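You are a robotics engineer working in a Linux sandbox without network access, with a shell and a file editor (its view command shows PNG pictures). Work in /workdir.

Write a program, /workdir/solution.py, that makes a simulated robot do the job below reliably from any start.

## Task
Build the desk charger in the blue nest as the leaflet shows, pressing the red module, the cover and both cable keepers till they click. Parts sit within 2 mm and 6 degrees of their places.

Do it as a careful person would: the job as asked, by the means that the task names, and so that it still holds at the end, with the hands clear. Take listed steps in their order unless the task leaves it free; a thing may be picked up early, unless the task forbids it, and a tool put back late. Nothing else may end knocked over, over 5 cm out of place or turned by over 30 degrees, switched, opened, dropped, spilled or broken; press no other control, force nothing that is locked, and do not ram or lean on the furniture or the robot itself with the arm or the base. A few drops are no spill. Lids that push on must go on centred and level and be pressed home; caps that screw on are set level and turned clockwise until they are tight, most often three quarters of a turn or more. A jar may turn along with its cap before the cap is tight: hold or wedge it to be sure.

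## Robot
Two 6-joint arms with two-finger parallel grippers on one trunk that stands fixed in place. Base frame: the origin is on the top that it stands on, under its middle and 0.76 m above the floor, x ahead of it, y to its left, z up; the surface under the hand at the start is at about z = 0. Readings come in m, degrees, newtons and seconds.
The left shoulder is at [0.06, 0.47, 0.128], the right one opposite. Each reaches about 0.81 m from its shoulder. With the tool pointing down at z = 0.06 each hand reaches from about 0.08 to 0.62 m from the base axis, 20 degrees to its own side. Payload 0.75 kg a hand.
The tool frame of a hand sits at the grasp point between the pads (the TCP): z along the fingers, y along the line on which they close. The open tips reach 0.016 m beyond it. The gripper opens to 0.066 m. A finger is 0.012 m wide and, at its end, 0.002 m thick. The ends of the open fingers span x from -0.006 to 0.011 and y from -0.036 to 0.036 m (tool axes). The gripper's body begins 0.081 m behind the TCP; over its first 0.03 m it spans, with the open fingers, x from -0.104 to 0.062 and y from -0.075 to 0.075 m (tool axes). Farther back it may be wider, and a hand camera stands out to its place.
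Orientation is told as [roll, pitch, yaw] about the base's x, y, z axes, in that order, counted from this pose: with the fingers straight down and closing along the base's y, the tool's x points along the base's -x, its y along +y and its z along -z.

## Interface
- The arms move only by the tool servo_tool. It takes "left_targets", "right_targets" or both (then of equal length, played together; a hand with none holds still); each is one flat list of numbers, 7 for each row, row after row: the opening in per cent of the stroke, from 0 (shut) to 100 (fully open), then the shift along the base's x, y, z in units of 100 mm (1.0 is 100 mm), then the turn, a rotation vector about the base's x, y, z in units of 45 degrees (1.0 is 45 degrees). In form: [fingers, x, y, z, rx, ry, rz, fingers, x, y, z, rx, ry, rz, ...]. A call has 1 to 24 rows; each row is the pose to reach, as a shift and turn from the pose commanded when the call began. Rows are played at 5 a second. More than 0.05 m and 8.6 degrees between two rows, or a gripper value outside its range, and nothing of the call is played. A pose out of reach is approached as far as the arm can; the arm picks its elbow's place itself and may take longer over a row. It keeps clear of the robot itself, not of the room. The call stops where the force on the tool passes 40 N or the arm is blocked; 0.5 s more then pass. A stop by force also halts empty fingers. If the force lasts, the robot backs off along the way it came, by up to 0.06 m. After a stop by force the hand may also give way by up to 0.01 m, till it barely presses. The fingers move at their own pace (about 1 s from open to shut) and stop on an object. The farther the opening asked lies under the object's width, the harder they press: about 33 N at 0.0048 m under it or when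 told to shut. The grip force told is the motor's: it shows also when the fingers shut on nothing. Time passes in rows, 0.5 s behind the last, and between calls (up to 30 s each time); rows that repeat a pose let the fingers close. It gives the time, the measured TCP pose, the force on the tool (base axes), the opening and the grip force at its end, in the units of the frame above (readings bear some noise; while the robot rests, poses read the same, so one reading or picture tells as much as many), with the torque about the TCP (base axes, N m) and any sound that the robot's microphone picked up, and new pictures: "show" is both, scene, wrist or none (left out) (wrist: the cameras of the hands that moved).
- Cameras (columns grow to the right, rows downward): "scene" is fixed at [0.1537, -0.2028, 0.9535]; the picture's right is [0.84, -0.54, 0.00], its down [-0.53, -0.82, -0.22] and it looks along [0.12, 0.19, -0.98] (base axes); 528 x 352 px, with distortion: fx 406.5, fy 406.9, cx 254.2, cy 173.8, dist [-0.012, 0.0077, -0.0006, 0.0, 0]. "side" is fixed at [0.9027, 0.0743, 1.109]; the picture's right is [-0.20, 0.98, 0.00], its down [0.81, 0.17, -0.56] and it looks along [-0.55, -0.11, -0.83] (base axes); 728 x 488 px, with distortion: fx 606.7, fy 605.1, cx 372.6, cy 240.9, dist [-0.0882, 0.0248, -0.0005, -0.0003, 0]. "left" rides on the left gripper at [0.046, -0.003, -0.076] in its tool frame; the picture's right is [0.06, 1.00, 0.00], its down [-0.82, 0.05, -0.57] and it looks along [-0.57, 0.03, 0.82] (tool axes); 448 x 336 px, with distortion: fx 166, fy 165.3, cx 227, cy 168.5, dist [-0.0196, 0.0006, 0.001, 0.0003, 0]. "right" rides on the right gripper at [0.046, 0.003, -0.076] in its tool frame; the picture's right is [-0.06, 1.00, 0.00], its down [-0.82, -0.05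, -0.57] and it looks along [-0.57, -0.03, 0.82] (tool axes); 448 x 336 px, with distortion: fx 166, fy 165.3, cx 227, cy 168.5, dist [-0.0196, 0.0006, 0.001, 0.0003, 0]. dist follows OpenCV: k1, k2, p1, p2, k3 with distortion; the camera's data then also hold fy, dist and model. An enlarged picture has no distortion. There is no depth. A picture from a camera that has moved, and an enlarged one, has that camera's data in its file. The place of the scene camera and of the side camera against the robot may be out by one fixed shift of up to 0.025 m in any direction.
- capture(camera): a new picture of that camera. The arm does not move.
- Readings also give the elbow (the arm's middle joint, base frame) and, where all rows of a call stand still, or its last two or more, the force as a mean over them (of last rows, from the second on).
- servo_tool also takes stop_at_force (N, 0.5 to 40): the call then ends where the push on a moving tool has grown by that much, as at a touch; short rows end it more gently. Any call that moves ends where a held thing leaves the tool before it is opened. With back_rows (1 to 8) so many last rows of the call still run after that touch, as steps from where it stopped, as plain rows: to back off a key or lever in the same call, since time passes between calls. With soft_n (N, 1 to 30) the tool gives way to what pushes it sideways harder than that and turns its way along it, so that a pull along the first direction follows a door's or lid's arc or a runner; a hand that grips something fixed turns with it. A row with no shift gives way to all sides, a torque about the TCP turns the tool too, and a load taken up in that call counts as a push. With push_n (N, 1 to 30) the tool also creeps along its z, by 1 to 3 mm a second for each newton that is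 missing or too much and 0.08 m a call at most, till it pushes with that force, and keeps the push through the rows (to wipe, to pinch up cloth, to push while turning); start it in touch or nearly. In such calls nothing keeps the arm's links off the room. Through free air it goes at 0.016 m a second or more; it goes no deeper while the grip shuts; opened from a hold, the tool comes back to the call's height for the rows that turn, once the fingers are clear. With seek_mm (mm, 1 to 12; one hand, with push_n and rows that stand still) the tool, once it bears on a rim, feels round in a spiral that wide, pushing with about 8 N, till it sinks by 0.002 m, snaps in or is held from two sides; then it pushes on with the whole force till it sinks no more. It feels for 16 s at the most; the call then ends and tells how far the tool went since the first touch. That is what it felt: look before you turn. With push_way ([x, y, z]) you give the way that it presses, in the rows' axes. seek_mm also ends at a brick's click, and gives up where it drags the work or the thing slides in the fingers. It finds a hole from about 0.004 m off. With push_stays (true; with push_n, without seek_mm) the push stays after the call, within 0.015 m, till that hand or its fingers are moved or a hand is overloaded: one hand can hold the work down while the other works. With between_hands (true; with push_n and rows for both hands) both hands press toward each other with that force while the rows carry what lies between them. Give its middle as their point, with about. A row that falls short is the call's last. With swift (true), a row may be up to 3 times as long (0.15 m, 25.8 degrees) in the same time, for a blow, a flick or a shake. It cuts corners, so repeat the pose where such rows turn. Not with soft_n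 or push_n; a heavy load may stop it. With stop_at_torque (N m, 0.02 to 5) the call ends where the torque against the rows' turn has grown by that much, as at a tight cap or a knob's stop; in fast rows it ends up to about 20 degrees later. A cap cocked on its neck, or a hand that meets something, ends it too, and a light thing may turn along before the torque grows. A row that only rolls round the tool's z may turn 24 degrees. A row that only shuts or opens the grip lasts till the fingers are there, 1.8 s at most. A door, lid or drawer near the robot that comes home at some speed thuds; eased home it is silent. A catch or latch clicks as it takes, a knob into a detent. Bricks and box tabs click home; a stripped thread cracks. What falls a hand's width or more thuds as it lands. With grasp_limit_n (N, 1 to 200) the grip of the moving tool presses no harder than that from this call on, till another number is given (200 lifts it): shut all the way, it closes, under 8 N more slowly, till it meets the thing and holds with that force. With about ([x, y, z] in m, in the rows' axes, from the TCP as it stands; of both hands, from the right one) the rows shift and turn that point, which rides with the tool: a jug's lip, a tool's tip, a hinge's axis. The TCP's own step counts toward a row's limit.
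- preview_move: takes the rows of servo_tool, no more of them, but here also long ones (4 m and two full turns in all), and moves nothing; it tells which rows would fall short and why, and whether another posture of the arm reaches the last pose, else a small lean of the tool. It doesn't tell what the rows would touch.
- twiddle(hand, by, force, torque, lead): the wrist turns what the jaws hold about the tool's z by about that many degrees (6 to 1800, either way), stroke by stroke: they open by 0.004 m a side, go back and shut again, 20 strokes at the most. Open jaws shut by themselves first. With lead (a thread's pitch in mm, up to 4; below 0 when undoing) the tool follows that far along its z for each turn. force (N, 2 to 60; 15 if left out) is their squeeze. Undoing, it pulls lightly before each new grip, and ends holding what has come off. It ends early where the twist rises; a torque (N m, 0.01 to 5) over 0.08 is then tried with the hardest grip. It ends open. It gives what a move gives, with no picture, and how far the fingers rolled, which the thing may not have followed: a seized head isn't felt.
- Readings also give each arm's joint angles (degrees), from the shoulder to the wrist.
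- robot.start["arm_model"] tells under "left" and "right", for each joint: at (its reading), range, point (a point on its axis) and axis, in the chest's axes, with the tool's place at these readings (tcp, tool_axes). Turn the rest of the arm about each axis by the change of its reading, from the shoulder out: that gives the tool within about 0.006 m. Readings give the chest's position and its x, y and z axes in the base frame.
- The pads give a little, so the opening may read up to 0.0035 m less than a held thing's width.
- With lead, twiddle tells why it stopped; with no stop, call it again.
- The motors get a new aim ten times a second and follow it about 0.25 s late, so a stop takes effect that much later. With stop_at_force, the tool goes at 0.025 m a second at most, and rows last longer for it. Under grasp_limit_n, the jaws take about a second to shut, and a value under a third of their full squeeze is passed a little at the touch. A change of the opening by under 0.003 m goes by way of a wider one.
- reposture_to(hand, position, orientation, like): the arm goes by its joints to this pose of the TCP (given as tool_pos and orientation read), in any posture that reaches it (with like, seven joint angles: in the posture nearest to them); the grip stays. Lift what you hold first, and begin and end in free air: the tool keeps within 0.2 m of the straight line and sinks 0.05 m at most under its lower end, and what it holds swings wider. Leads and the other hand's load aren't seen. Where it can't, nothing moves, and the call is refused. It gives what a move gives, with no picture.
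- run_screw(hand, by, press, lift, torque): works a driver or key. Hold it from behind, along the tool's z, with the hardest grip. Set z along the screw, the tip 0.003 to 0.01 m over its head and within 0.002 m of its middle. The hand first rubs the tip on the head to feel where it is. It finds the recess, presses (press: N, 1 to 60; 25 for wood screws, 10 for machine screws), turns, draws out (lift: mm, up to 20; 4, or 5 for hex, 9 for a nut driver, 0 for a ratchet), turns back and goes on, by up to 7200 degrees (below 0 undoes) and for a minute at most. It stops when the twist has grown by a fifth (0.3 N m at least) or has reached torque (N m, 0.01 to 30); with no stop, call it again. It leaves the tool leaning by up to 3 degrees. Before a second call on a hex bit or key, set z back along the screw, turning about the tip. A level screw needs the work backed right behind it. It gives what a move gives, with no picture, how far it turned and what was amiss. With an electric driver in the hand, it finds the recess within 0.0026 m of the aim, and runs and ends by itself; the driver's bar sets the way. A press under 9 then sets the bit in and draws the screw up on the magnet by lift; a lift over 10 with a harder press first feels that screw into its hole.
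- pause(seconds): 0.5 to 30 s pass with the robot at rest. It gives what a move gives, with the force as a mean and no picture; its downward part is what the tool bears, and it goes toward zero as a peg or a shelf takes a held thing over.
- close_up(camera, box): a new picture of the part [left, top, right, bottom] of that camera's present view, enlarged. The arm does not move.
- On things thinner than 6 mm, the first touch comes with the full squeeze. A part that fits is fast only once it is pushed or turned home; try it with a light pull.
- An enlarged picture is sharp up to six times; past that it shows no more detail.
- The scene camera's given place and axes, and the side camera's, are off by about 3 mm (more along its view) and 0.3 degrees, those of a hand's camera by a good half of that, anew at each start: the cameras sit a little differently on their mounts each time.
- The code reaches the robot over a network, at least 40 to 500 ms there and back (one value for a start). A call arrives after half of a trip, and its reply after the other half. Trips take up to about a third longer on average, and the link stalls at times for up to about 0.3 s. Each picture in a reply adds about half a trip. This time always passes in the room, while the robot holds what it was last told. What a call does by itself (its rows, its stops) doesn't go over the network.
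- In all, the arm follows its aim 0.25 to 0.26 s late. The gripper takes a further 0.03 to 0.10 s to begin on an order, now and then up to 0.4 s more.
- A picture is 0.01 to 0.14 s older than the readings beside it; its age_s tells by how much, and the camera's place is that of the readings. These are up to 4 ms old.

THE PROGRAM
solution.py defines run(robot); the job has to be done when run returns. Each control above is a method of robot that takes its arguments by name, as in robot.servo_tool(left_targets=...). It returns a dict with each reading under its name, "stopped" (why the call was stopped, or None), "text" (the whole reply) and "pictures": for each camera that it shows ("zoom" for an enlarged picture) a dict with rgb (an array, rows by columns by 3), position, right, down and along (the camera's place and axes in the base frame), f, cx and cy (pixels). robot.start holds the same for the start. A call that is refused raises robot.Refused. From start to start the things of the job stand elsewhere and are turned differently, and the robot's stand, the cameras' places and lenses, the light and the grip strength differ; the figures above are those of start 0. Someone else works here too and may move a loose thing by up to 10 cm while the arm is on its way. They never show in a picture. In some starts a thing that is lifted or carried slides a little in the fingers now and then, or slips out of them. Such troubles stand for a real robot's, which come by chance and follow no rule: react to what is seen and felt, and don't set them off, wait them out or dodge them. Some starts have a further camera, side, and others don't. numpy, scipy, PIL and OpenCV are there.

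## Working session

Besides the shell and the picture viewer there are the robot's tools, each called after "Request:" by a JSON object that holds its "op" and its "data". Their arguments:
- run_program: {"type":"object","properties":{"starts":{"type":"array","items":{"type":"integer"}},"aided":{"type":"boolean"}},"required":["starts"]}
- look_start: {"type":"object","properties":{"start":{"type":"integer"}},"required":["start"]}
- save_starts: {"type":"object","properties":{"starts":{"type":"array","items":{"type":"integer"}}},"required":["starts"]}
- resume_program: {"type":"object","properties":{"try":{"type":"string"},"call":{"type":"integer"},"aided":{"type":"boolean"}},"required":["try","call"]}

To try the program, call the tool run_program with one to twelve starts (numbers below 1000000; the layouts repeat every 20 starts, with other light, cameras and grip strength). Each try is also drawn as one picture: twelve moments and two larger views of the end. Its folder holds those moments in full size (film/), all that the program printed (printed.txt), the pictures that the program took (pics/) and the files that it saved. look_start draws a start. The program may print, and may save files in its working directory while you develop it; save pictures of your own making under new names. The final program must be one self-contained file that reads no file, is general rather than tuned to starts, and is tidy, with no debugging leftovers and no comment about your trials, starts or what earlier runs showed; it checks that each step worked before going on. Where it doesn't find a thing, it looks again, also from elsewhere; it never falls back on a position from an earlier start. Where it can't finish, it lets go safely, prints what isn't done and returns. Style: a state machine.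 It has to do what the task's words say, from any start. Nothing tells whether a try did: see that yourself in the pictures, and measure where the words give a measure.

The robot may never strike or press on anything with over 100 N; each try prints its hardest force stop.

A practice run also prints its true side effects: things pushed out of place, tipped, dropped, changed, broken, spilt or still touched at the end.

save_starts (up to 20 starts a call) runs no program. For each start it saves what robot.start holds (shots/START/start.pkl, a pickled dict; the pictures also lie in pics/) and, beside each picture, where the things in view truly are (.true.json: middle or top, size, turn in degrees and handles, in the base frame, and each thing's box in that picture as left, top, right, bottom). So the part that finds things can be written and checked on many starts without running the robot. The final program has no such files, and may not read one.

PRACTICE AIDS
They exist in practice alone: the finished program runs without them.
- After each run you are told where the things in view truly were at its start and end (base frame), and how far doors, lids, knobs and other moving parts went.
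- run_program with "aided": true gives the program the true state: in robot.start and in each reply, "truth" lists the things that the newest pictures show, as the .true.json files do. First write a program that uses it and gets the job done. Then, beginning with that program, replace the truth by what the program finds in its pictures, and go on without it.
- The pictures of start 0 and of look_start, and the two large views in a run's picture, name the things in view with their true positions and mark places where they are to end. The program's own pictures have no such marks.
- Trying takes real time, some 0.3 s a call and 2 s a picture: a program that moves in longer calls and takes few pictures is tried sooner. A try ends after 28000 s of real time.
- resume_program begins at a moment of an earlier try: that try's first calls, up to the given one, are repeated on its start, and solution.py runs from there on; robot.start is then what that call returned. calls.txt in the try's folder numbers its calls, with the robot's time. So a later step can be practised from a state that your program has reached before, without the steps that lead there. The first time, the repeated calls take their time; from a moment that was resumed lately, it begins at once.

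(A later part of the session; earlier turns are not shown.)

```bash
cd /workdir; cat src/j_bench.py
```

```text
# ---------------------------------------------------------------- moving and looking

def spread(mm, degrees):
    return np.array([mm] * 3 + [degrees] * 3, float)


def sliding(mm, degrees):
    """The spread of a thing that stays on its level."""
    return np.array([mm, mm, 0.05 * mm, 0.05 * degrees, 0.05 * degrees, degrees])


def raised(T, height):
    return shift(0, 0, height) @ T


ANY, CLUTTER_TOP = 1e3, 45
WORK_AREA = box((70, 590), (-420, 400), (0,), None).points


class Bench:
    """The robot, and the things on the table as far as they are known."""

    def __init__(self, robot):
        self.robot, self.belief = Link(robot), Belief()
        self.arms = [Arm(self.robot, side) for side in ('left', 'right')]
        for arm in self.arms:
            self.belief.admit(arm, arm.SPREAD)
            self.belief.admit(arm.camera, spread(1.6, 0.2))
        pictures = robot.start['pictures']
        self.overheads = [Camera(name, pictures[name], camera_pose(pictures[name])) for name in ('scene', 'side') if name in pictures]
        for camera in self.overheads:
            self.belief.admit(camera, spread(15, 0.3))
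        self.tray, self.nest = Thing(TRAY, np.eye(4)), Thing(NEST, np.eye(4))
        self.parts, self.missing = [], [Thing(step.kind, np.eye(4)) for step in STEPS]
        self.fitted, self.riders, self.refuted = {}, {}, []
        self.unexplained, self.clutter = None, np.zeros(Room.SHAPE, np.float32)

    def room(self, *without):
        return Room(self.tray, [t for t in [self.nest] + self.parts if t not in without and not t.holder], self.clutter)

    def work(self):
        """The nest and what is fitted in it."""
        return [self.nest, *self.fitted.values()]

    def loose(self):
        return [part for part in self.parts if part not in self.work() and not part.holder]

    def over_nest(self, part):
        return (np.abs(apply(inv(self.nest.pose), part.middle)[:2]) < (68, 40)).all()

    def built_on(self, name):
        """The names of the parts that are fitted to this one, or to those."""
        names = [name]
        for step in STEPS:
            if step.base in names and step.name in self.fitted:
                names.append(step.name)
        return names[1:]

    def mark_loose(self, name):
        """Counts a part as loose again. What is built on it rides along till it is back in place."""
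        part = self.fitted.pop(name)
        for other in self.built_on(name):
            rider = self.riders[other] = self.fitted.pop(other)
            rider.holder, rider.local = part, inv(part.pose) @ rider.pose
            self.belief.admit(rider, spread(0, 0))
        return part

    def mark_fitted(self, step, part):
        """Counts a part as fitted, and with it those that rode on it."""
        self.fitted[step.name] = part
        for name, rider in list(self.riders.items()):
            if rider.holder is part:
                rider.holder, rider.local = None, rider.pose
                self.belief.admit(rider, spread(30, 10))
                self.belief.assume(rider, part, rider.pose, spread(0.4, 0.7))
                self.fitted[name] = self.riders.pop(name)

    def go(self, goal):
        """Takes the working arm's tool to a pose in free air."""
        self.travel(self.arm, self.arm.aim(goal))

    def travel(self, arm, joints):
        if arm.adrift:
            arm.anchor()
        load = [apply(t.local, t.kind.model.point[::7]) for t in self.parts if t.holder is arm]
        arm.follow(route(arm, joints, self.room(), *load))

    def park(self, arm):
        if abs(arm.joints[0]) < 140:
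            self.travel(arm, arm.folded(150))

    def use(self, arm):
        """Makes this the working arm; the other one gets out of the way."""
        for other in self.arms:
            if other is not arm:
                self.park(other)
        self.arm = arm
        if not arm.calibrated:
            self.calibrate()

    def nearest_arm(self, point):
        """The arm to look at a point with; the working one if it is near enough."""
        return min(self.arms, key=lambda arm: np.linalg.norm((point - arm.shoulder)[:2]) - 70 * (arm is self.arm))

    def picture(self, point, field):
        arm = self.arm
        picture = arm.camera.close_up(self.robot, point, field)
        self.belief.age(arm)
        return View(picture, arm.camera.pose, arm.camera)

    def view_of(self, point, distance, field, earlier=()):
        """Goes where the hand's camera sees the point, from another side than in the earlier views, and looks."""
        rays = [unit(point - view.camera[:3, 3]) for view in earlier]
        room = self.room()
        for farther in (0, 30, 70):
            tool = vantage(self.arm, point, distance + farther, room, rays)
            if tool is not None:
                self.arm.opening = Arm.STROKE
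                self.go(tool)
                return self.picture(point, field)
        raise Trouble('there is no place to look from')

    def shade(self, view, thing):
        """Tells the view where its camera is, and what may stand before the thing."""
        view.refresh()
        eye, middle, arm = view.camera[:3, 3], thing.middle, view.source.holder
        view.blockers = [(f.kind.model, f.pose) for f in arm.fingers()] if arm and thing.kind not in FINGERS.values() else []
        for other in [self.tray, self.nest] + self.parts:
            share = np.clip((other.middle - eye) @ (middle - eye) / ((middle - eye) @ (middle - eye)), 0, 1)
            distance = np.linalg.norm(eye + share * (middle - eye) - other.middle)
            if other is not thing and distance < (other.kind.model.size + thing.kind.model.size) / 2:
                view.blockers.append((other.kind.model, other.pose))

    def track(self, view, thing, slack=None, need=0.4, along=()):
        """Corrects the belief by a view of a thing, and tells if it was seen.

        It may have moved by about the slack, and then the things in along have moved with it.
        """
        belief, camera, model = self.belief, view.source, thing.kind.model
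        need *= thing.kind.contrast if thing.holder else 1
        self.shade(view, thing)

        def sighted(*slack):
            T, support, info = belief.sight(view, camera, thing, *slack)
            return support, T, tempered(info, model, T, view.camera[:3, 3])

        def merit(support, T, info):
            return support - 0.06 - 0.01 * belief.surprise(thing, camera, T, info, slack) ** 2

        found = sighted()
        if slack is not None:
            wider = sighted(slack)
            if merit(*wider) > found[0]:
                found = wider
        support, T, info = found
        if support < need:
            return False
        if belief.surprise(thing, camera, T, info) > 4.5:
            if slack is None:
                return False
            firm = 4 * np.linalg.inv(belief.doubt(thing, camera, spread(0.05, 0.05)))
            unmoved = fit(model, thing.pose, [view], (1.6, 1.0), (thing.pose, firm))[1]
            if unmoved > merit(*found):
                return unmoved >= need
            belief.loosen(list(dict.fromkeys([thing, *along])), slack)
        belief.relate(thing, camera, T, info)
        return True

    def showing(self, view, thing):
        """The length of the thing's edges that the view shows."""
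        self.shade(view, thing)
        contour = Contour(view, thing.kind.model, thing.pose)
        if len(contour.index) <= 5:
            return 0.0
        contour.lay(thing.pose)
        return contour.length

    def track_work(self, view):
        """Corrects the belief about the nest and the large parts in it, and tells if they were seen."""
        lengths = {thing: self.showing(view, thing) for thing in self.work() if thing.kind.model.size > 60}
        seen = False
        for thing in sorted(lengths, key=lengths.get, reverse=True):
            if lengths[thing] > 90 and not (thing.kind is BOARD and 'top cover' in self.fitted):
                slack = sliding(2, 1.5) if not seen and lengths[thing] > 0.6 * max(lengths.values()) else None
                seen |= (seen or slack is not None) and self.track(view, thing, slack, along=self.work())
        return seen

    def adopt(self, thing, views, sightings):
        """Starts the belief about a thing afresh from its sightings in the latest views."""
        model = thing.kind.model
        thing.local = sightings[-1].T
        self.belief.admit(thing, spread(30, 10))
        for view, seen in zip(views, sightings):
            T, _, info = fit(model, seen.T, [view], (1.0,), (seen.T, np.diag(1 / spread(1, 2) ** 2)))
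            info = tempered(info + np.diag(1 / spread(5, 5) ** 2), model, T, view.camera[:3, 3])
            if view is not views[-1]:
                info = np.linalg.solve(np.eye(6) + info @ np.diag(spread(1.2, 0.5) ** 2), info)
            self.belief.relate(thing, view.source, view.source.pose @ inv(views[-1].camera) @ T, info)
        self.ground(thing)

    def ground(self, thing, tolerance=(3.0, 9.0)):
        """Takes in that a thing lies flat on the table, if it seems to."""
        kind, T = thing.kind, thing.pose
        up = max((twin[:3, :3] @ axis for twin in kind.twins for axis in kind.rests), key=lambda axis: T[2, :3] @ axis)
        if kind is GUIDE and abs(up[2]) < 0.5:
            up = unit(T[2, :3] * (1, 1, 0))
        flat = kind.resting(aligning(T[:3, :3] @ up, Z) @ T[:3, :3], thing.middle, 0)
        miss = gap(flat, T)
        if abs(miss[2]) < tolerance[0] and np.linalg.norm(miss[3:]) < tolerance[1]:
            tilt = 0.03 if kind in (NEST, TRAY) else 2.0 if kind is GUIDE and up[2] > 0.5 else 0.7
            self.belief.assume(thing, WORLD, flat, (ANY, ANY, 0.15, tilt, tilt, ANY))

    def balance(self, view):
        """Learns a camera's colour cast from the grey tray, and returns the view without it."""
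        self.shade(view, self.tray)
        top = apply(self.tray.pose, TRAY.model.skin[TRAY.model.skin_normal[:, 2] > 0.9][::20])
        pixels = view.project(top[view.free(top)])[0]
        if len(pixels) < 50:
            return view
        grey = np.median(view.sample(view.rgb, pixels[None])[0], axis=0)
        change = np.clip((0.985, 1, 1.015) * grey[1:2] / grey, 0.9, 1.1).astype(np.float32)
        view.source.gain = view.source.gain * change
        return View(dict(view.picture, rgb=view.picture['rgb'] * change), view.camera, view.source)

    def calibrate(self):
        """Learns the working arm's errors from views of the nest, the tray and its own fingers."""
        arm, tray, views = self.arm, self.tray, []
        self.find_nest()
        for finger in arm.fingers():
            views = views or [self.picture(apply(arm.pose, (0, 0, -4)), 76)]
            self.track(views[0], finger, need=0.3)
        for _ in range(3):
            views.append(self.view_of(self.nest.middle, 175, 175, views[1:]))
            if not self.track(views[-1], self.nest, need=0.35):
                self.find_nest()
        view = self.view_of(tray.middle, 270, 400)
        self.shade(view, tray)
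        T, support, info = self.belief.sight(view, arm.camera, tray, sliding(4, 1))
        if support > 0.5:
            self.belief.relate(tray, arm.camera, T, tempered(info, TRAY.model, T, view.camera[:3, 3]))
        self.balance(view)
        arm.calibrated = True

    def find_nest(self, view=None, reach=125):
        """Finds the nest, by default with the hand's camera, and with it what is fitted in it."""
        nest, belief = self.nest, self.belief
        view = view or self.view_of(nest.middle, 250, 330)
        self.shade(view, nest)
        others = [blocker for blocker in view.blockers if blocker[0] not in [part.kind.model for part in self.work()]]

        def judged(T):
            view.blockers = others + [(part.kind.model, T @ inv(nest.pose) @ part.pose) for part in self.fitted.values()]
            T, _, info = fit(NEST.model, T, [view], (4, 2.5, 1.6, 1.0), (T, np.diag(1 / spread(5, 2) ** 2)))
            return Sighting(view, NEST.model, T), info

        view.blockers = others
        firmness = (0, 0, 1, 99, 99, 0) if view.source in self.overheads else (0,) * 6
        poses = [s.T for s in recognise(view, NEST, nest.middle, reach, None, firmness)[:3]] + [nest.pose]
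        best, info = max((judged(twin_near(NEST, T, nest.pose)) for T in poses), key=lambda rival: rival[0].score)
        if best.support < 0.4 or best.colour < 0.6:
            raise Trouble('the nest is not where it was')
        info = tempered(info, NEST.model, best.T, view.camera[:3, 3])
        if not self.arm.calibrated or belief.surprise(nest, view.source, best.T, info) > 4.5:
            moved = best.T @ inv(nest.pose)
            for thing in self.work():
                thing.local = moved @ thing.local
            belief.loosen(self.work(), spread(30, 10))
            self.shake_work()
        belief.relate(nest, view.source, best.T, info)
        self.ground(nest, (40, 15))

    def shake_work(self):
        """Allows that the fitted parts have moved within their play."""
        for first in range(1, min(len(self.work()), 3)):
            self.belief.loosen(self.work()[first:], sliding(0.3, 0.3))

    def locate(self, part, place, reach, trust):
        """Looks at a place from two sides or more, and tells whether the part lies there.

        trust: how much it counts that the part is believed to be turned as it is.
        """
        kind, model = part.kind, part.kind.model
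        unsure = [other for other in self.parts if self.over_nest(other) and (other.kind is GUIDE or other in self.loose())]
        room, views, rivals = self.room(part, *unsure), [], []
        for count in range(1, 5):
            part.local = shift(*(place - part.middle)) @ part.local
            views.append(self.view_of(place, 125 + 0.45 * model.size, 1.1 * model.size + 2 * reach, views))
            self.shade(views[-1], part)
            fresh = [seen.T for seen in recognise(views[-1], kind, place, reach, room)]
            rivals = weighed(views, kind, fresh[:3] + [rival[-1].T for _, rival in rivals] + fresh[3:], part.pose, trust)
            merit, best = rivals[0] if rivals else (0, [])
            need = max([0.42] + [0.72 * seen.support for seen in best])
            good = [(view, seen) for view, seen in zip(views, best)
                    if seen.support > need and seen.colour > 0.55 and not room.buries(model, seen.T)]
            if not good or good[-1][0] is not views[-1]:
                if count - len(good) > 1:
                    return False
                continue
            place, reach = apply(best[-1].T, model.middle), 7
            if count == 4 or len(good) > 1 and (len(rivals) < 2 or merit - rivals[1][0] > 0.15):
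                self.adopt(part, *zip(*good))
                return True
        return False

    def find_fixture(self, view, fixture):
        """Finds the tray or the nest in a top view."""
        kind, rivals = fixture.kind, []
        view.refresh()
        for place in likely_places(view, kind, 5):
            rivals += recognise(view.crop(place, kind.model.size + 170), kind, place, 55, None, (0, 0, 0, 99, 99, 0))[:1]
            if rivals and rivals[-1].support > 0.55:
                break
        best = max(rivals, key=lambda rival: rival.support, default=None)
        if best is None or best.support < 0.35:
            raise Trouble('the tray or the nest is not in sight')
        fixture.local = best.T
        self.belief.admit(fixture, spread(30, 10))
        self.belief.assume(fixture, view.source, best.T, (1.5, 1.5, 4, 0.3, 0.3, 0.3))
        self.ground(fixture, (60, 15))

    def overview(self, number):
        """A top view: first from each fixed camera, then from a hand over each part of the table; at last None."""
        if number < len(self.overheads):
            for arm in self.arms:
                self.park(arm)
            view = self.overheads[number].panorama(self.robot, WORK_AREA, 1.5)
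            self.track(view, self.tray, need=0.3)
            return self.balance(view)
        for x, y in list(itertools.product((480, 350, 220), (-180, 0, 180)))[number - len(self.overheads):]:
            place = np.array([x, self.tray.middle[1] + y, 0])
            self.use(self.nearest_arm(place))
            view = self.view_of(place, 270, 280)
            return top_view([view.picture], view.source, place + box(120, 130, (0,), None).points, 1.5)
        return None

    def lose(self, part):
        self.parts.remove(part)
        self.missing.append(part)

    def refute(self, part):
        """Takes in that the part is not where it seemed to be."""
        self.refuted.append((part.kind, part.middle))
        self.lose(part)

    def judge(self, view, part):
        """How well a view bears out that a part lies near where it is believed to be."""
        self.shade(view, part)
        near = view.crop(part.middle, part.kind.model.size + 30)
        return Sighting(near, part.kind.model, self.belief.sight(near, view.source, part, sliding(1, 2))[0])

    def scan(self, view, wanted=None):
        """Checks the loose parts that a top view shows, and looks in it for the missing ones.

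        wanted: a kind that is favoured, and for which others of its looks may have been mistaken.
        """
        view.refresh()
        for part in self.loose():
            seen = self.judge(view, part)
            doubtful = seen.support < 0.3 or seen.colour < 0.4 or (part.kind in LOOK_ALIKE and wanted in LOOK_ALIKE)
            if doubtful and seen.share > 0.7 and not self.over_nest(part):
                self.lose(part)
        spots = view.on_level(np.moveaxis(np.indices(view.shape[::-1])[::-1], 0, -1), 0)
        strange = foreign(view, self.tray) & (self.room().fence(spots) > 0)
        for thing in [self.nest] + self.parts:
            strange &= ~silhouette(view, apply(thing.pose, thing.kind.model.hull), 3)
        for large in (True, False, False):
            kinds = dict.fromkeys(part.kind for part in self.missing if (part.kind.model.size > 60) == large)
            offers = [offer for kind in kinds for offer in self.offers(view, kind, strange)]
            for _, kind, T in sorted(offers, key=lambda offer: -offer[0] - 0.2 * (offer[1] is wanted)):
                part = next((part for part in self.missing if part.kind is kind), None)
                hull = apply(T, kind.model.hull)
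                if part and not any(self.overlap(other, apply(T, kind.model.middle), kind) for other in self.parts):
                    self.enter(part, T, view.source)
                    strange &= ~silhouette(view, hull, 3)
        if view.source in self.overheads:
            self.unexplained = view, strange
        self.map_clutter()

    def map_clutter(self):
        """Works out how high unknown things may stand, from the patches that nothing explains in the last top view."""
        view, strange = self.unexplained
        view.refresh()
        for part in self.loose():
            strange &= ~silhouette(view, apply(part.pose, part.kind.model.hull), 3)
        patches = cv2.morphologyEx(strange.astype(np.uint8), cv2.MORPH_OPEN, np.ones((7, 7)))
        labels = cv2.connectedComponents(patches)[1]
        bulky = np.isin(labels, labels[cv2.erode(patches, np.ones((15, 15))) > 0]).astype(np.uint8)
        cells = np.float32([(0, 0), (500, 0), (0, 500)])
        self.clutter = np.zeros(Room.SHAPE, np.float32)
        for height in range(3, CLUTTER_TOP + 1, 3):
            pixels = view.project(np.c_[cells[:, ::-1] + Room.CORNER + 0.5, [height] * 3])[0]
            warp = cv2.getAffineTransform(np.float32(pixels), cells)
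            self.clutter[cv2.warpAffine(bulky, warp, Room.SHAPE[::-1]) > 0] = height

    @staticmethod
    def overlap(thing, middle, kind):
        model, local = thing.kind.model, apply(inv(thing.pose), middle)
        return np.linalg.norm(local - np.clip(local, model.low, model.high)) < 0.16 * kind.model.size

    def enter(self, part, T, camera):
        part.local = T
        self.belief.admit(part, spread(30, 10))
        self.belief.assume(part, camera, T, spread(1.5, 4))
        self.missing.remove(part)
        self.parts.append(part)

    def offers(self, view, kind, strange):
        """Scores, with kind and pose, for where a missing part may be among the strange pixels of a top view."""
        size, room, offers, sure = kind.model.size, self.room(), [], []
        for place in likely_places(view, kind, 7, strange if size < 60 else None):
            self.shade(view, Thing(kind, shift(*(place - kind.model.middle))))
            doubts = sum(other is kind and np.linalg.norm((spot - place)[:2]) < 20 for other, spot in self.refuted)
            for seen in recognise(view.crop(place, size + 40), kind, place, 10, room, (0, 0, 1, 0.2, 0.2, 0))[:2]:
                inner, near, far = (silhouette(view, apply(seen.T, kind.model.hull), margin) for margin in (-1, 2, 8))
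                if seen.support > 0.3 and seen.colour > 0.5:
                    alone = strange[inner].mean() - 1.5 * strange[far & ~near].mean()
                    offers.append((seen.score + 0.4 * alone - 0.25 * doubts, kind, seen.T))
                    if offers[-1][0] > 0.65 and all(np.linalg.norm(seen.T[:3, 3] - spot) > size for spot in sure):
                        sure.append(seen.T[:3, 3])
            if len(sure) >= sum(part.kind is kind for part in self.missing):
                break
        return offers
```

```bash
cd /workdir; cat src/k_job.py
```

```text
# ---------------------------------------------------------------- the job

class Pecks:
    """Chooses where to try a hole next, from where the part has landed in vain."""

    GRID = np.stack(np.mgrid[-3:3.01:0.15, -3:3.01:0.15], -1)

    def __init__(self):
        self.odds, self.count = np.exp(-np.linalg.norm(self.GRID, axis=2) / 0.45), 0
        self.drift = np.zeros(2)

    def wish(self):
        chance = cv2.GaussianBlur(self.odds, (0, 0), 3)
        return self.GRID[np.unravel_index(chance.argmax(), chance.shape)]

    def aim(self):
        """Where to aim, given how the arm has drifted on its way down."""
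        return np.r_[self.wish() - self.drift, 0]

    def missed(self, landing):
        self.count += 1
        self.drift += np.clip(landing[:2] - self.wish(), -2, 2) / min(self.count + 1, 4)
        self.odds *= 1 - 0.8 * np.exp(-(np.abs(self.GRID - landing[:2]).max(2) / 0.55) ** 4)


class Job:
    """The state machine. Each state is a method that returns the next one."""

    SQUEEZE, MOST_TROUBLES, MOST_PICKS = 28, 10, 14

    def __init__(self, robot):
        self.bench = Bench(robot)
        self.part = self.plan = self.origin = self.pecks = None
        self.troubles, self.picks = collections.Counter(), collections.Counter()
        self.spoilt, self.clicked, self.looks, self.shaken = [], set(), 0, False
        self.hints = {}  # for a part: how far from its believed place it may lie, and the trust in its believed turn
        self.state = self.withdraw

    def run(self):
        while self.state:
            try:
                self.state = self.state()
            except (Trouble, np.linalg.LinAlgError, cv2.error) as trouble:
                print(f'{self.step.name}: {trouble}')
                self.troubles[self.step.name] += 1
                self.state = self.after_trouble()

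    def after_trouble(self):
        if self.state in (self.give_up, self.finish):
            return self.report
        if self.troubles[self.step.name] > self.MOST_TROUBLES:
            return self.give_up
        return self.state if self.state in (self.withdraw, self.survey) else self.recover

    @property
    def left(self):
        return [step for step in STEPS if step.name not in self.bench.fitted]

    @property
    def step(self):
        return (self.left or STEPS[-1:])[0]

    def base(self, step):
        return self.bench.fitted.get(step.base, self.bench.nest)

    def seats(self, step, ways_round=NEST.twins):
        base = self.base(step)
        return [base.pose @ twin @ step.seat for twin in (ways_round if base.kind is NEST else [np.eye(4)])]

    def seat(self, step=None, part=None):
        """The part's seat, turned as near to the part as it may be."""
        step, part = step or self.step, part or self.part
        T = self.plan.goal if part.holder and self.plan.final else part.pose
        return min((twin_near(step.kind, seat, T) for seat in self.seats(step)), key=lambda seat: angle(seat @ inv(T)))

    def misfit(self, step=None, part=None):
        """The step from the seat to the part, in the seat's axes."""
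        part = part or self.part
        seat, middle = self.seat(step, part), shift(*part.kind.model.middle)
        return both(seat).T @ gap(part.pose @ middle, seat @ middle)

    def sits(self, step=None, part=None, high=0.0):
        """Whether the part is believed to be in its seat, or at most that much over it."""
        part = part or self.part
        misfit = self.misfit(step, part) / (2 if part in self.clicked else 1)
        misfit[2] -= np.clip(misfit[2], 0, high)
        return np.linalg.norm(misfit[:3]) < 1.8 and np.linalg.norm(misfit[3:5 if part.kind is GUIDE else 6]) < 5.5

    def strays(self):
        """The parts of later steps that have come to lie on the work."""
        return [part for part in self.bench.loose() if part.kind is not self.step.kind and self.bench.over_nest(part)
                and not any(self.sits(step, part, step.proud) for step in self.left if step.kind is part.kind)]

    def tool_for(self, T):
        """The tool's pose that puts the held part at T."""
        return T @ inv(self.part.local)

    def withdraw(self):
        """Takes both arms out of the fixed cameras' view."""
        for arm in self.bench.arms:
            arm.anchor()
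            if abs(arm.joints[0]) < 140:
                arm.follow([arm.joints - (0, 4, 0, 0, 0, 0), arm.folded(max(abs(arm.joints[0]), 50)), arm.folded(150)])
        return self.survey

    def survey(self):
        bench = self.bench
        camera = bench.overheads[self.troubles[self.step.name] % len(bench.overheads)]
        view = camera.panorama(bench.robot, WORK_AREA, 1.5)
        bench.find_fixture(view, bench.tray)
        view = bench.balance(view)
        bench.find_fixture(view, bench.nest)
        bench.use(bench.nearest_arm(bench.nest.middle))
        bench.scan(view)
        return self.find

    def find(self):
        """Measures the next part with the hand's camera, or first one that is in its way."""
        bench, step = self.bench, self.step
        rivals = self.strays() or [part for part in bench.loose() if part.kind is step.kind]
        if not rivals:
            return self.search
        self.part = part = self.part if self.part in rivals else rivals[0]
        place = part.middle
        bench.use(bench.nearest_arm(place))
        if not bench.locate(part, place, *self.hints.pop(part, (14, 0.0))):
            part.local = shift(*(place - part.middle)) @ part.local
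            bench.refute(part)
            return self.search if part.kind is step.kind else self.find
        if part.kind is not step.kind:
            return self.choose if part in self.strays() else self.find
        self.looks = 0
        if self.sits(high=step.proud):
            return self.press if step.press and part not in self.clicked else self.accept
        return self.choose

    def search(self):
        """Looks for the next part from one more place."""
        bench, number = self.bench, self.looks
        self.looks += 1
        if number == 2:
            part = next(part for part in bench.missing if part.kind is self.step.kind)
            bench.enter(part, part.kind.resting(np.eye(3), bench.nest.middle, NEST_FLOOR), bench.nest)
            self.part, self.hints[part] = part, (65, 0.0)
            return self.find
        view = bench.overview(max(number - 2, 0) if number > 1 else 0)
        if view is None:
            self.looks = 0
            self.troubles[self.step.name] += 4
            raise Trouble('it is nowhere to be seen')
        if view.source is bench.overheads[0]:
            bench.find_nest(view, 160)
        bench.scan(view, self.step.kind)
        return self.find

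    def choose(self):
        bench, part, step = self.bench, self.part, self.step

        def penalties(arm, tools):
            cost = np.full(len(tools), 0.0 if arm is bench.arm else 0.4)
            for tool in self.spoilt:
                cost += 1.5 * (np.linalg.norm(tools[:, :3, :3] - tool[:3, :3], axis=(1, 2)) < 0.5)
            return cost

        self.picks[step.name] += 1
        if self.picks[step.name] > self.MOST_PICKS:
            return self.give_up
        room, astray = bench.room(part), part.kind is not step.kind
        if astray:
            seats = table_stops(room, part.kind, [part.middle])
        else:
            seats = self.seats(step, self.handy_ways_round() if step.kind is HOUSING else None)
        for _ in range(4):  # a flat part may lie in one of the tray's shallow pockets
            for spare in (PICK_SPARE, 3.5):
                self.plan = plan_transfer(bench.arms, part.kind, part.pose, seats, room, spare, penalties)
                if self.plan:
                    self.plan = self.plan._replace(final=self.plan.final and not astray)
                    bench.use(self.plan.arm)
                    return self.pick
            room.lower(1.2)
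        raise Trouble('there is no way to take hold of it')

    def handy_ways_round(self):
        """The ways round in the nest that leave the hand most room to bring the module in."""
        bench, costs = self.bench, []
        module = next((part for part in bench.loose() if part.kind is MODULE), None)
        if module is None:
            return NEST.twins
        for twin in NEST.twins:
            built = {'nest': Thing(NEST, bench.nest.pose @ twin)}
            for step in itertools.takewhile(lambda step: step.kind is not MODULE, STEPS):
                built[step.name] = Thing(step.kind, built[step.base].pose @ step.seat)
            gone = [thing.kind for thing in built.values()] + [MODULE]
            room = Room(bench.tray, [*built.values()] + [part for part in bench.loose() if part.kind not in gone], bench.clutter)
            seats = [built[step.base].pose @ step.seat for step in STEPS if step.kind is MODULE]
            plan = plan_transfer(bench.arms, MODULE, module.pose, seats, room)
            costs.append(plan.cost if plan else np.inf)
        return [twin for twin, cost in zip(NEST.twins, costs) if cost <= min(costs) + 0.1]

    def pick(self):
        bench, part, plan = self.bench, self.part, self.plan
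        arm, size = bench.arm, part.kind.model.size

        def above(height):
            tool = part.pose @ plan.grip
            return shift(*unit(Z - tool[2, 1] * tool[:3, 1]) * height) @ tool

        arm.opening = min(plan.width + plan.spare, Arm.STROKE)
        self.spoilt.append(above(0))
        bench.go(above(32))
        if not bench.track(bench.picture(part.middle, 1.1 * size + 12), part, sliding(2, 3), 0.4 * part.kind.contrast):
            raise Trouble('it is no longer where it was seen')
        self.origin = part.pose
        if bench.over_nest(part):
            self.origin = part.kind.resting(part.pose[:3, :3], free_spots(bench.room(), part.kind, [part.middle])[0], 0)
        for height, stride, tolerance in ((16, 5, (1.5, 1.5, 3)), (0, 3, (1.2, 1.2, 0.7))):
            arm.glide(above(height), stride)
            arm.settle(above(height), tolerance, 3)
            if np.linalg.norm(gap(above(height), arm.pose)[:3]) > 4.5:
                raise Trouble('something is in the way of the fingers')
        arm.grip(0, grasp_limit_n=self.SQUEEZE)
        if not -4 < arm.width - plan.width < 2.5:
            if arm.width < 1.5:
                bench.refute(part)
            arm.grip(plan.width + plan.spare)
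            raise Trouble('the fingers did not close on it as planned')
        bench.belief.hand(part, arm)
        self.clicked.discard(part)
        self.centre_in_pads(np.array([0.4, 2, 0.3, 4, 1.5, 4]))
        arm.glide(raised(arm.pose, 12), 4, free=False)
        arm.glide(raised(arm.pose, 22))
        self.check_hold(bench.picture(part.middle, 1.1 * size + 10))
        self.spoilt.pop()
        return self.carry

    def centre_in_pads(self, slack):
        """Takes in that the pads have moved the part by about the slack, and hold it square between them."""
        part, belief = self.part, self.bench.belief
        belief.loosen([part], slack)
        closing = part.local[:3, :3] @ self.plan.grip[:3, 1]
        grip = self.plan.grip[:3, 3] + self.plan.grip[:3, :3] @ TIP
        R = aligning(closing, Y) @ part.local[:3, :3]
        square = pose(R, apply(part.local, grip) * (1, 0, 1) - R @ grip)
        belief.assume(part, Thing(None, np.eye(4), part.holder), part.holder.pose @ square, (ANY, 0.25, ANY, 1.5, ANY, 1.0))

    def holding(self):
        return bool(self.part and self.part.holder) and self.bench.arm.width > self.plan.width - 5

    def check_hold(self, view):
        if not self.holding():
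            raise Trouble('it has slipped out of the fingers')
        if not self.bench.track(view, self.part, np.array([2, 0.2, 3.5, 1.2, 3, 1.2]), need=0.35):
            raise Trouble('it is not in the fingers as it should be')

    def hover(self):
        """How high over its seat the part is brought; a large one goes higher, to be clear of what lies beside the nest."""
        return max(self.step.sink + 26, (64 - self.seat()[2, 3]) * (self.step.kind in SHELLS))

    def carry(self):
        self.pecks = Pecks()
        self.bench.go(self.tool_for(raised(self.seat(), self.hover()) if self.plan.final else raised(self.plan.goal, 26)))
        return self.align if self.plan.final else self.put_down

    def put_down(self):
        bench, part, goal = self.bench, self.part, self.plan.goal
        try:
            self.check_hold(bench.picture(part.middle, 1.1 * part.kind.model.size + 10))
        except Trouble:
            if not self.holding():
                raise
        bench.arm.glide(self.tool_for(raised(goal, 4)), 5, free=False)
        bench.arm.glide(self.tool_for(raised(goal, -1)), 1.5, free=False)
        self.let_go(PICK_SPARE)
        self.hints[part] = 18, 0.17
        return self.review if self.shaken else self.find

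    def let_go(self, spare):
        bench, arm = self.bench, self.bench.arm
        bench.belief.hand(self.part, None)
        arm.relax()
        arm.grip(self.plan.width + min(spare, self.plan.spare))
        arm.glide(raised(arm.pose, 12), 3, free=False)
        arm.glide(raised(arm.pose, 16))

    def look_at_seat(self, margin):
        """Measures the held part and the work in one picture, and tells if the work was seen."""
        model, seat = self.part.kind.model, self.seat()
        view = self.bench.picture((self.part.middle + apply(seat, model.middle)) / 2, max(0.9 * model.size, 45) + margin)
        self.check_hold(view)
        return self.bench.track_work(view)

    def align(self):
        """Brings the part close over its seat. A large one hides that, so it is first held to either side."""
        arm, sink, large, seen = self.bench.arm, self.step.sink, self.step.kind in SHELLS, False
        for aside in (0, 50, -50) if large else (0,):
            over = self.tool_for(self.seat() @ shift(0, aside, self.hover()))
            if np.linalg.norm(gap(over, arm.pose)[:3]) > 8 and np.isfinite(arm.strain(over)):
                arm.glide(over, 15)
            seen |= self.look_at_seat(85)
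        if seen:
            if large:
                arm.glide(self.tool_for(raised(self.seat(), self.hover() - 6)), 10)
            arm.glide(self.tool_for(raised(self.seat(), sink + 4)), 5)
            if self.look_at_seat(40) or large:
                return self.insert
        raise Trouble('its place is not where it was')

    def insert(self):
        """Lowers the part once, and pushes it home if it goes in."""
        bench, step, arm, pecks = self.bench, self.step, self.bench.arm, self.pecks
        clicks = bench.robot.clicks

        def over_seat(height):
            return self.tool_for(self.seat() @ shift(*pecks.aim() + height * Z))

        arm.glide(over_seat(step.sink + 2.5), 2, free=False)
        arm.settle(over_seat(step.sink + 2.5), (0.6, 0.6, 1.5), 1)
        arm.glide(over_seat(step.sink - 3.5), 1, free=False)
        if step.kind is COVER:
            self.rub(clicks)
        if not self.holding():
            raise Trouble('it has slipped out of the fingers')
        landing = self.misfit()
        if landing[2] > step.sink + 12:
            self.spoilt.append(self.origin @ self.plan.grip)
            raise Trouble('it cannot be brought down to its place')
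        entered = landing[2] < step.sink - 1.2 or bench.robot.clicks > clicks
        if entered:
            arm.glide(self.tool_for(raised(self.seat(), -1)), 1.5, free=False)
            for force in (3, 6) if step.press else (3,):
                if bench.robot.clicks == clicks:
                    arm.bear_down(force)
        if step.press and bench.robot.clicks > clicks:
            self.clicked.add(self.part)
            self.let_go(SEAT_SPARE)
            return self.check
        pecks.missed(landing)
        if entered or step.kind is COVER or pecks.count % 3 == 0:
            bench.belief.loosen([self.part], np.array([0.2, 0.1, 0.4, 0.5, 2.5, 0.5]), PAD)
            bench.shake_work()
            self.look_at_seat(40)
            misfit = self.misfit()
            if misfit[2] < (-1.8 if step.press else -4.5):
                raise Trouble('it has shifted in the fingers')
            if misfit[2] < max(step.proud / 2, step.sink - 5, 1.2) and np.linalg.norm(misfit[:2]) < 3:
                self.let_go(SEAT_SPARE)
                return self.check
            if entered:
                arm.glide(raised(arm.pose, max(step.sink + 2 - misfit[2], 2)), 2, free=False)
        if pecks.count >= 24:
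            self.spoilt.append(self.origin @ self.plan.grip)
            raise Trouble('it does not go in')
        if pecks.count % 6:
            return self.insert
        arm.glide(raised(arm.pose, 12), 3, free=False)
        return self.align

    def rub(self, clicks):
        """Works the cover to and fro on top of the blocks, so that its end walls drop into their grooves."""
        arm, wish, drift = self.bench.arm, self.pecks.wish(), np.zeros(2)
        phases = np.linspace(0, 2 * np.pi, 19)[1:]
        direction = Y if self.pecks.count % 2 else X
        for sweep in (0.7, -1.5, 1.5, -2.2):
            height = self.misfit()[2]
            if self.bench.robot.clicks > clicks or height < 0.5 or not self.holding():
                return
            middle = self.seat() @ shift(*wish - drift, height)
            way = [self.tool_for(middle @ shift(*sweep * np.sin(phase) * direction) @ turn(Z, 3 * np.sin(3 * phase))) for phase in phases]
            arm.follow(arm.aim(np.array(way)), False, 5)
            drift += 0.6 * np.clip(self.misfit()[:2] - wish, -2, 2)

    def press(self):
        """Pushes the part with the shut fingers till it clicks."""
        bench, arm, part = self.bench, self.bench.arm, self.part
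        self.picks[self.step.name] += 1
        point, clicks = apply(part.pose, self.step.press), bench.robot.clicks
        heading, leans = np.degrees(np.arctan2(*(point - arm.shoulder)[1::-1])), np.repeat((0, 8, 16, 24), 2)
        R = np.array([rot(Z * heading) @ rot(Y * -lean) @ rot(Z * (yaw_of(part.pose) - heading + 90 + 180 * k)) @ DOWN
                      for k, lean in enumerate(leans)])
        tools = pose(R, point - R @ TIP)
        tool = tools[(arm.strain(tools) + (leans / 16) ** 2 + np.abs(arm.aim(tools) - arm.joints)[:, 5] / 400).argmin()]
        arm.opening = 0
        bench.go(raised(tool, 15))
        arm.glide(raised(tool, 3), 4)
        arm.settle(raised(tool, 3), (0.6, 0.6, 1.5), 2)
        arm.glide(raised(tool, -2), 1.5, free=False)
        for force in (5, 10, 16, 22, 28):
            if bench.robot.clicks > clicks or arm.bear_down(force):
                break
        if bench.robot.clicks > clicks:
            self.clicked.add(part)
        arm.glide(raised(tool, 8), 3, free=False)
        arm.opening = Arm.STROKE
        arm.glide(raised(tool, 30))
        self.measure()
        if not self.sits() or (part not in self.clicked and self.misfit()[2] > 0.7):
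            return self.choose
        return self.accept

    def measure(self):
        """Measures the part against the work from two sides."""
        bench, part, views, seen = self.bench, self.part, [], []
        bench.belief.loosen([part], spread(0.7, 1.5))
        bench.shake_work()
        for _ in range(2):
            views.append(bench.view_of(part.middle, 125 + 0.4 * part.kind.model.size, max(part.kind.model.size, 50) + 35, views))
            if not bench.track_work(views[-1]):
                raise Trouble('the work is not where it was')
            seen.append(bench.track(views[-1], part, spread(1.5, 4), need=0.35))
        if not any(seen):
            self.hints[part] = 45, 0.0
            raise Trouble('it is not where it was let go')

    def check(self):
        step = self.step
        self.measure()
        if step.press and self.part not in self.clicked and self.sits(high=step.proud):
            return self.press
        if not self.sits():
            raise Trouble('it does not sit in its place')
        return self.accept

    def accept(self):
        bench, step = self.bench, self.step
        bench.belief.assume(self.part, self.base(step), self.seat(), (0.5, 0.5, 0.3, 0.5, 0.5, 10 if step.kind is GUIDE else 1))
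        bench.mark_fitted(step, self.part)
        self.part, self.spoilt = None, []
        return self.inspect if self.step.kind is COVER or bench.built_on(step.name) or not self.left else self.find

    def inspect(self):
        """Makes sure that the fitted parts which can be seen still sit in their places."""
        bench, views, missed = self.bench, [], collections.Counter()
        shut = 'top cover' in bench.fitted
        doubtful = [step for step in STEPS if step.name in bench.fitted and (step.kind in (COVER, KEEPER) or not shut)]
        while doubtful and len(views) < 3:
            views.append(bench.view_of(bench.nest.middle + 20 * Z, 150, 140, views))
            for step in list(doubtful) if bench.track_work(views[-1]) else ():
                part = bench.fitted[step.name]
                if bench.showing(views[-1], part) > 1.5 * part.kind.model.size:
                    along = [bench.fitted[name] for name in bench.built_on(step.name)]
                    slack = spread(2.5, 2.5) if step.kind is HOUSING else spread(0.5, 1.5)
                    if bench.track(views[-1], part, slack, 0.3, along) and self.sits(step, part):
                        doubtful.remove(step)
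                    missed[step.name] += 1
        for step in [step for step in doubtful if missed[step.name] > 1][:1]:
            print(f'{step.name}: it may have come loose')
            self.troubles[step.name] += 1
            if self.troubles[step.name] <= 3:
                self.part = bench.mark_loose(step.name)
        return self.find if self.left else self.finish

    def recover(self):
        """Lifts the hand clear; what it still holds goes back to where it came from."""
        bench, arm, part = self.bench, self.bench.arm, self.part
        self.shaken = True
        if part and part.holder and not self.holding():
            bench.belief.hand(part, None)
            part.local = part.kind.resting(part.local[:3, :3], part.middle, float(bench.room(part).height(part.middle)))
            self.hints[part] = 45, 0.0
        if arm.pose[2, 3] < 110:
            arm.glide(raised(arm.pose, 30), 4, free=False)
        if self.holding():
            self.plan = self.plan._replace(goal=self.origin, final=False)
            return self.carry
        return self.review

    def review(self):
        """Finds the nest and the loose things anew."""
        bench = self.bench
        view = bench.overview(0)
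        bench.find_nest(view, 160)
        bench.scan(view)
        bench.use(bench.nearest_arm(bench.nest.middle))
        bench.find_nest()
        self.shaken = False
        return self.inspect

    def give_up(self):
        if self.holding():
            self.bench.go(self.tool_for(raised(self.origin, 25)))
            self.bench.arm.glide(self.tool_for(self.origin), 3, free=False)
            self.let_go(PICK_SPARE)
        return self.finish

    def finish(self):
        for arm in self.bench.arms:
            self.bench.park(arm)
        return self.report

    def report(self):
        print('Not fitted: ' + ', '.join(step.name for step in self.left) if self.left else 'The charger is built.')


def run(robot):
    Job(robot).run()
```

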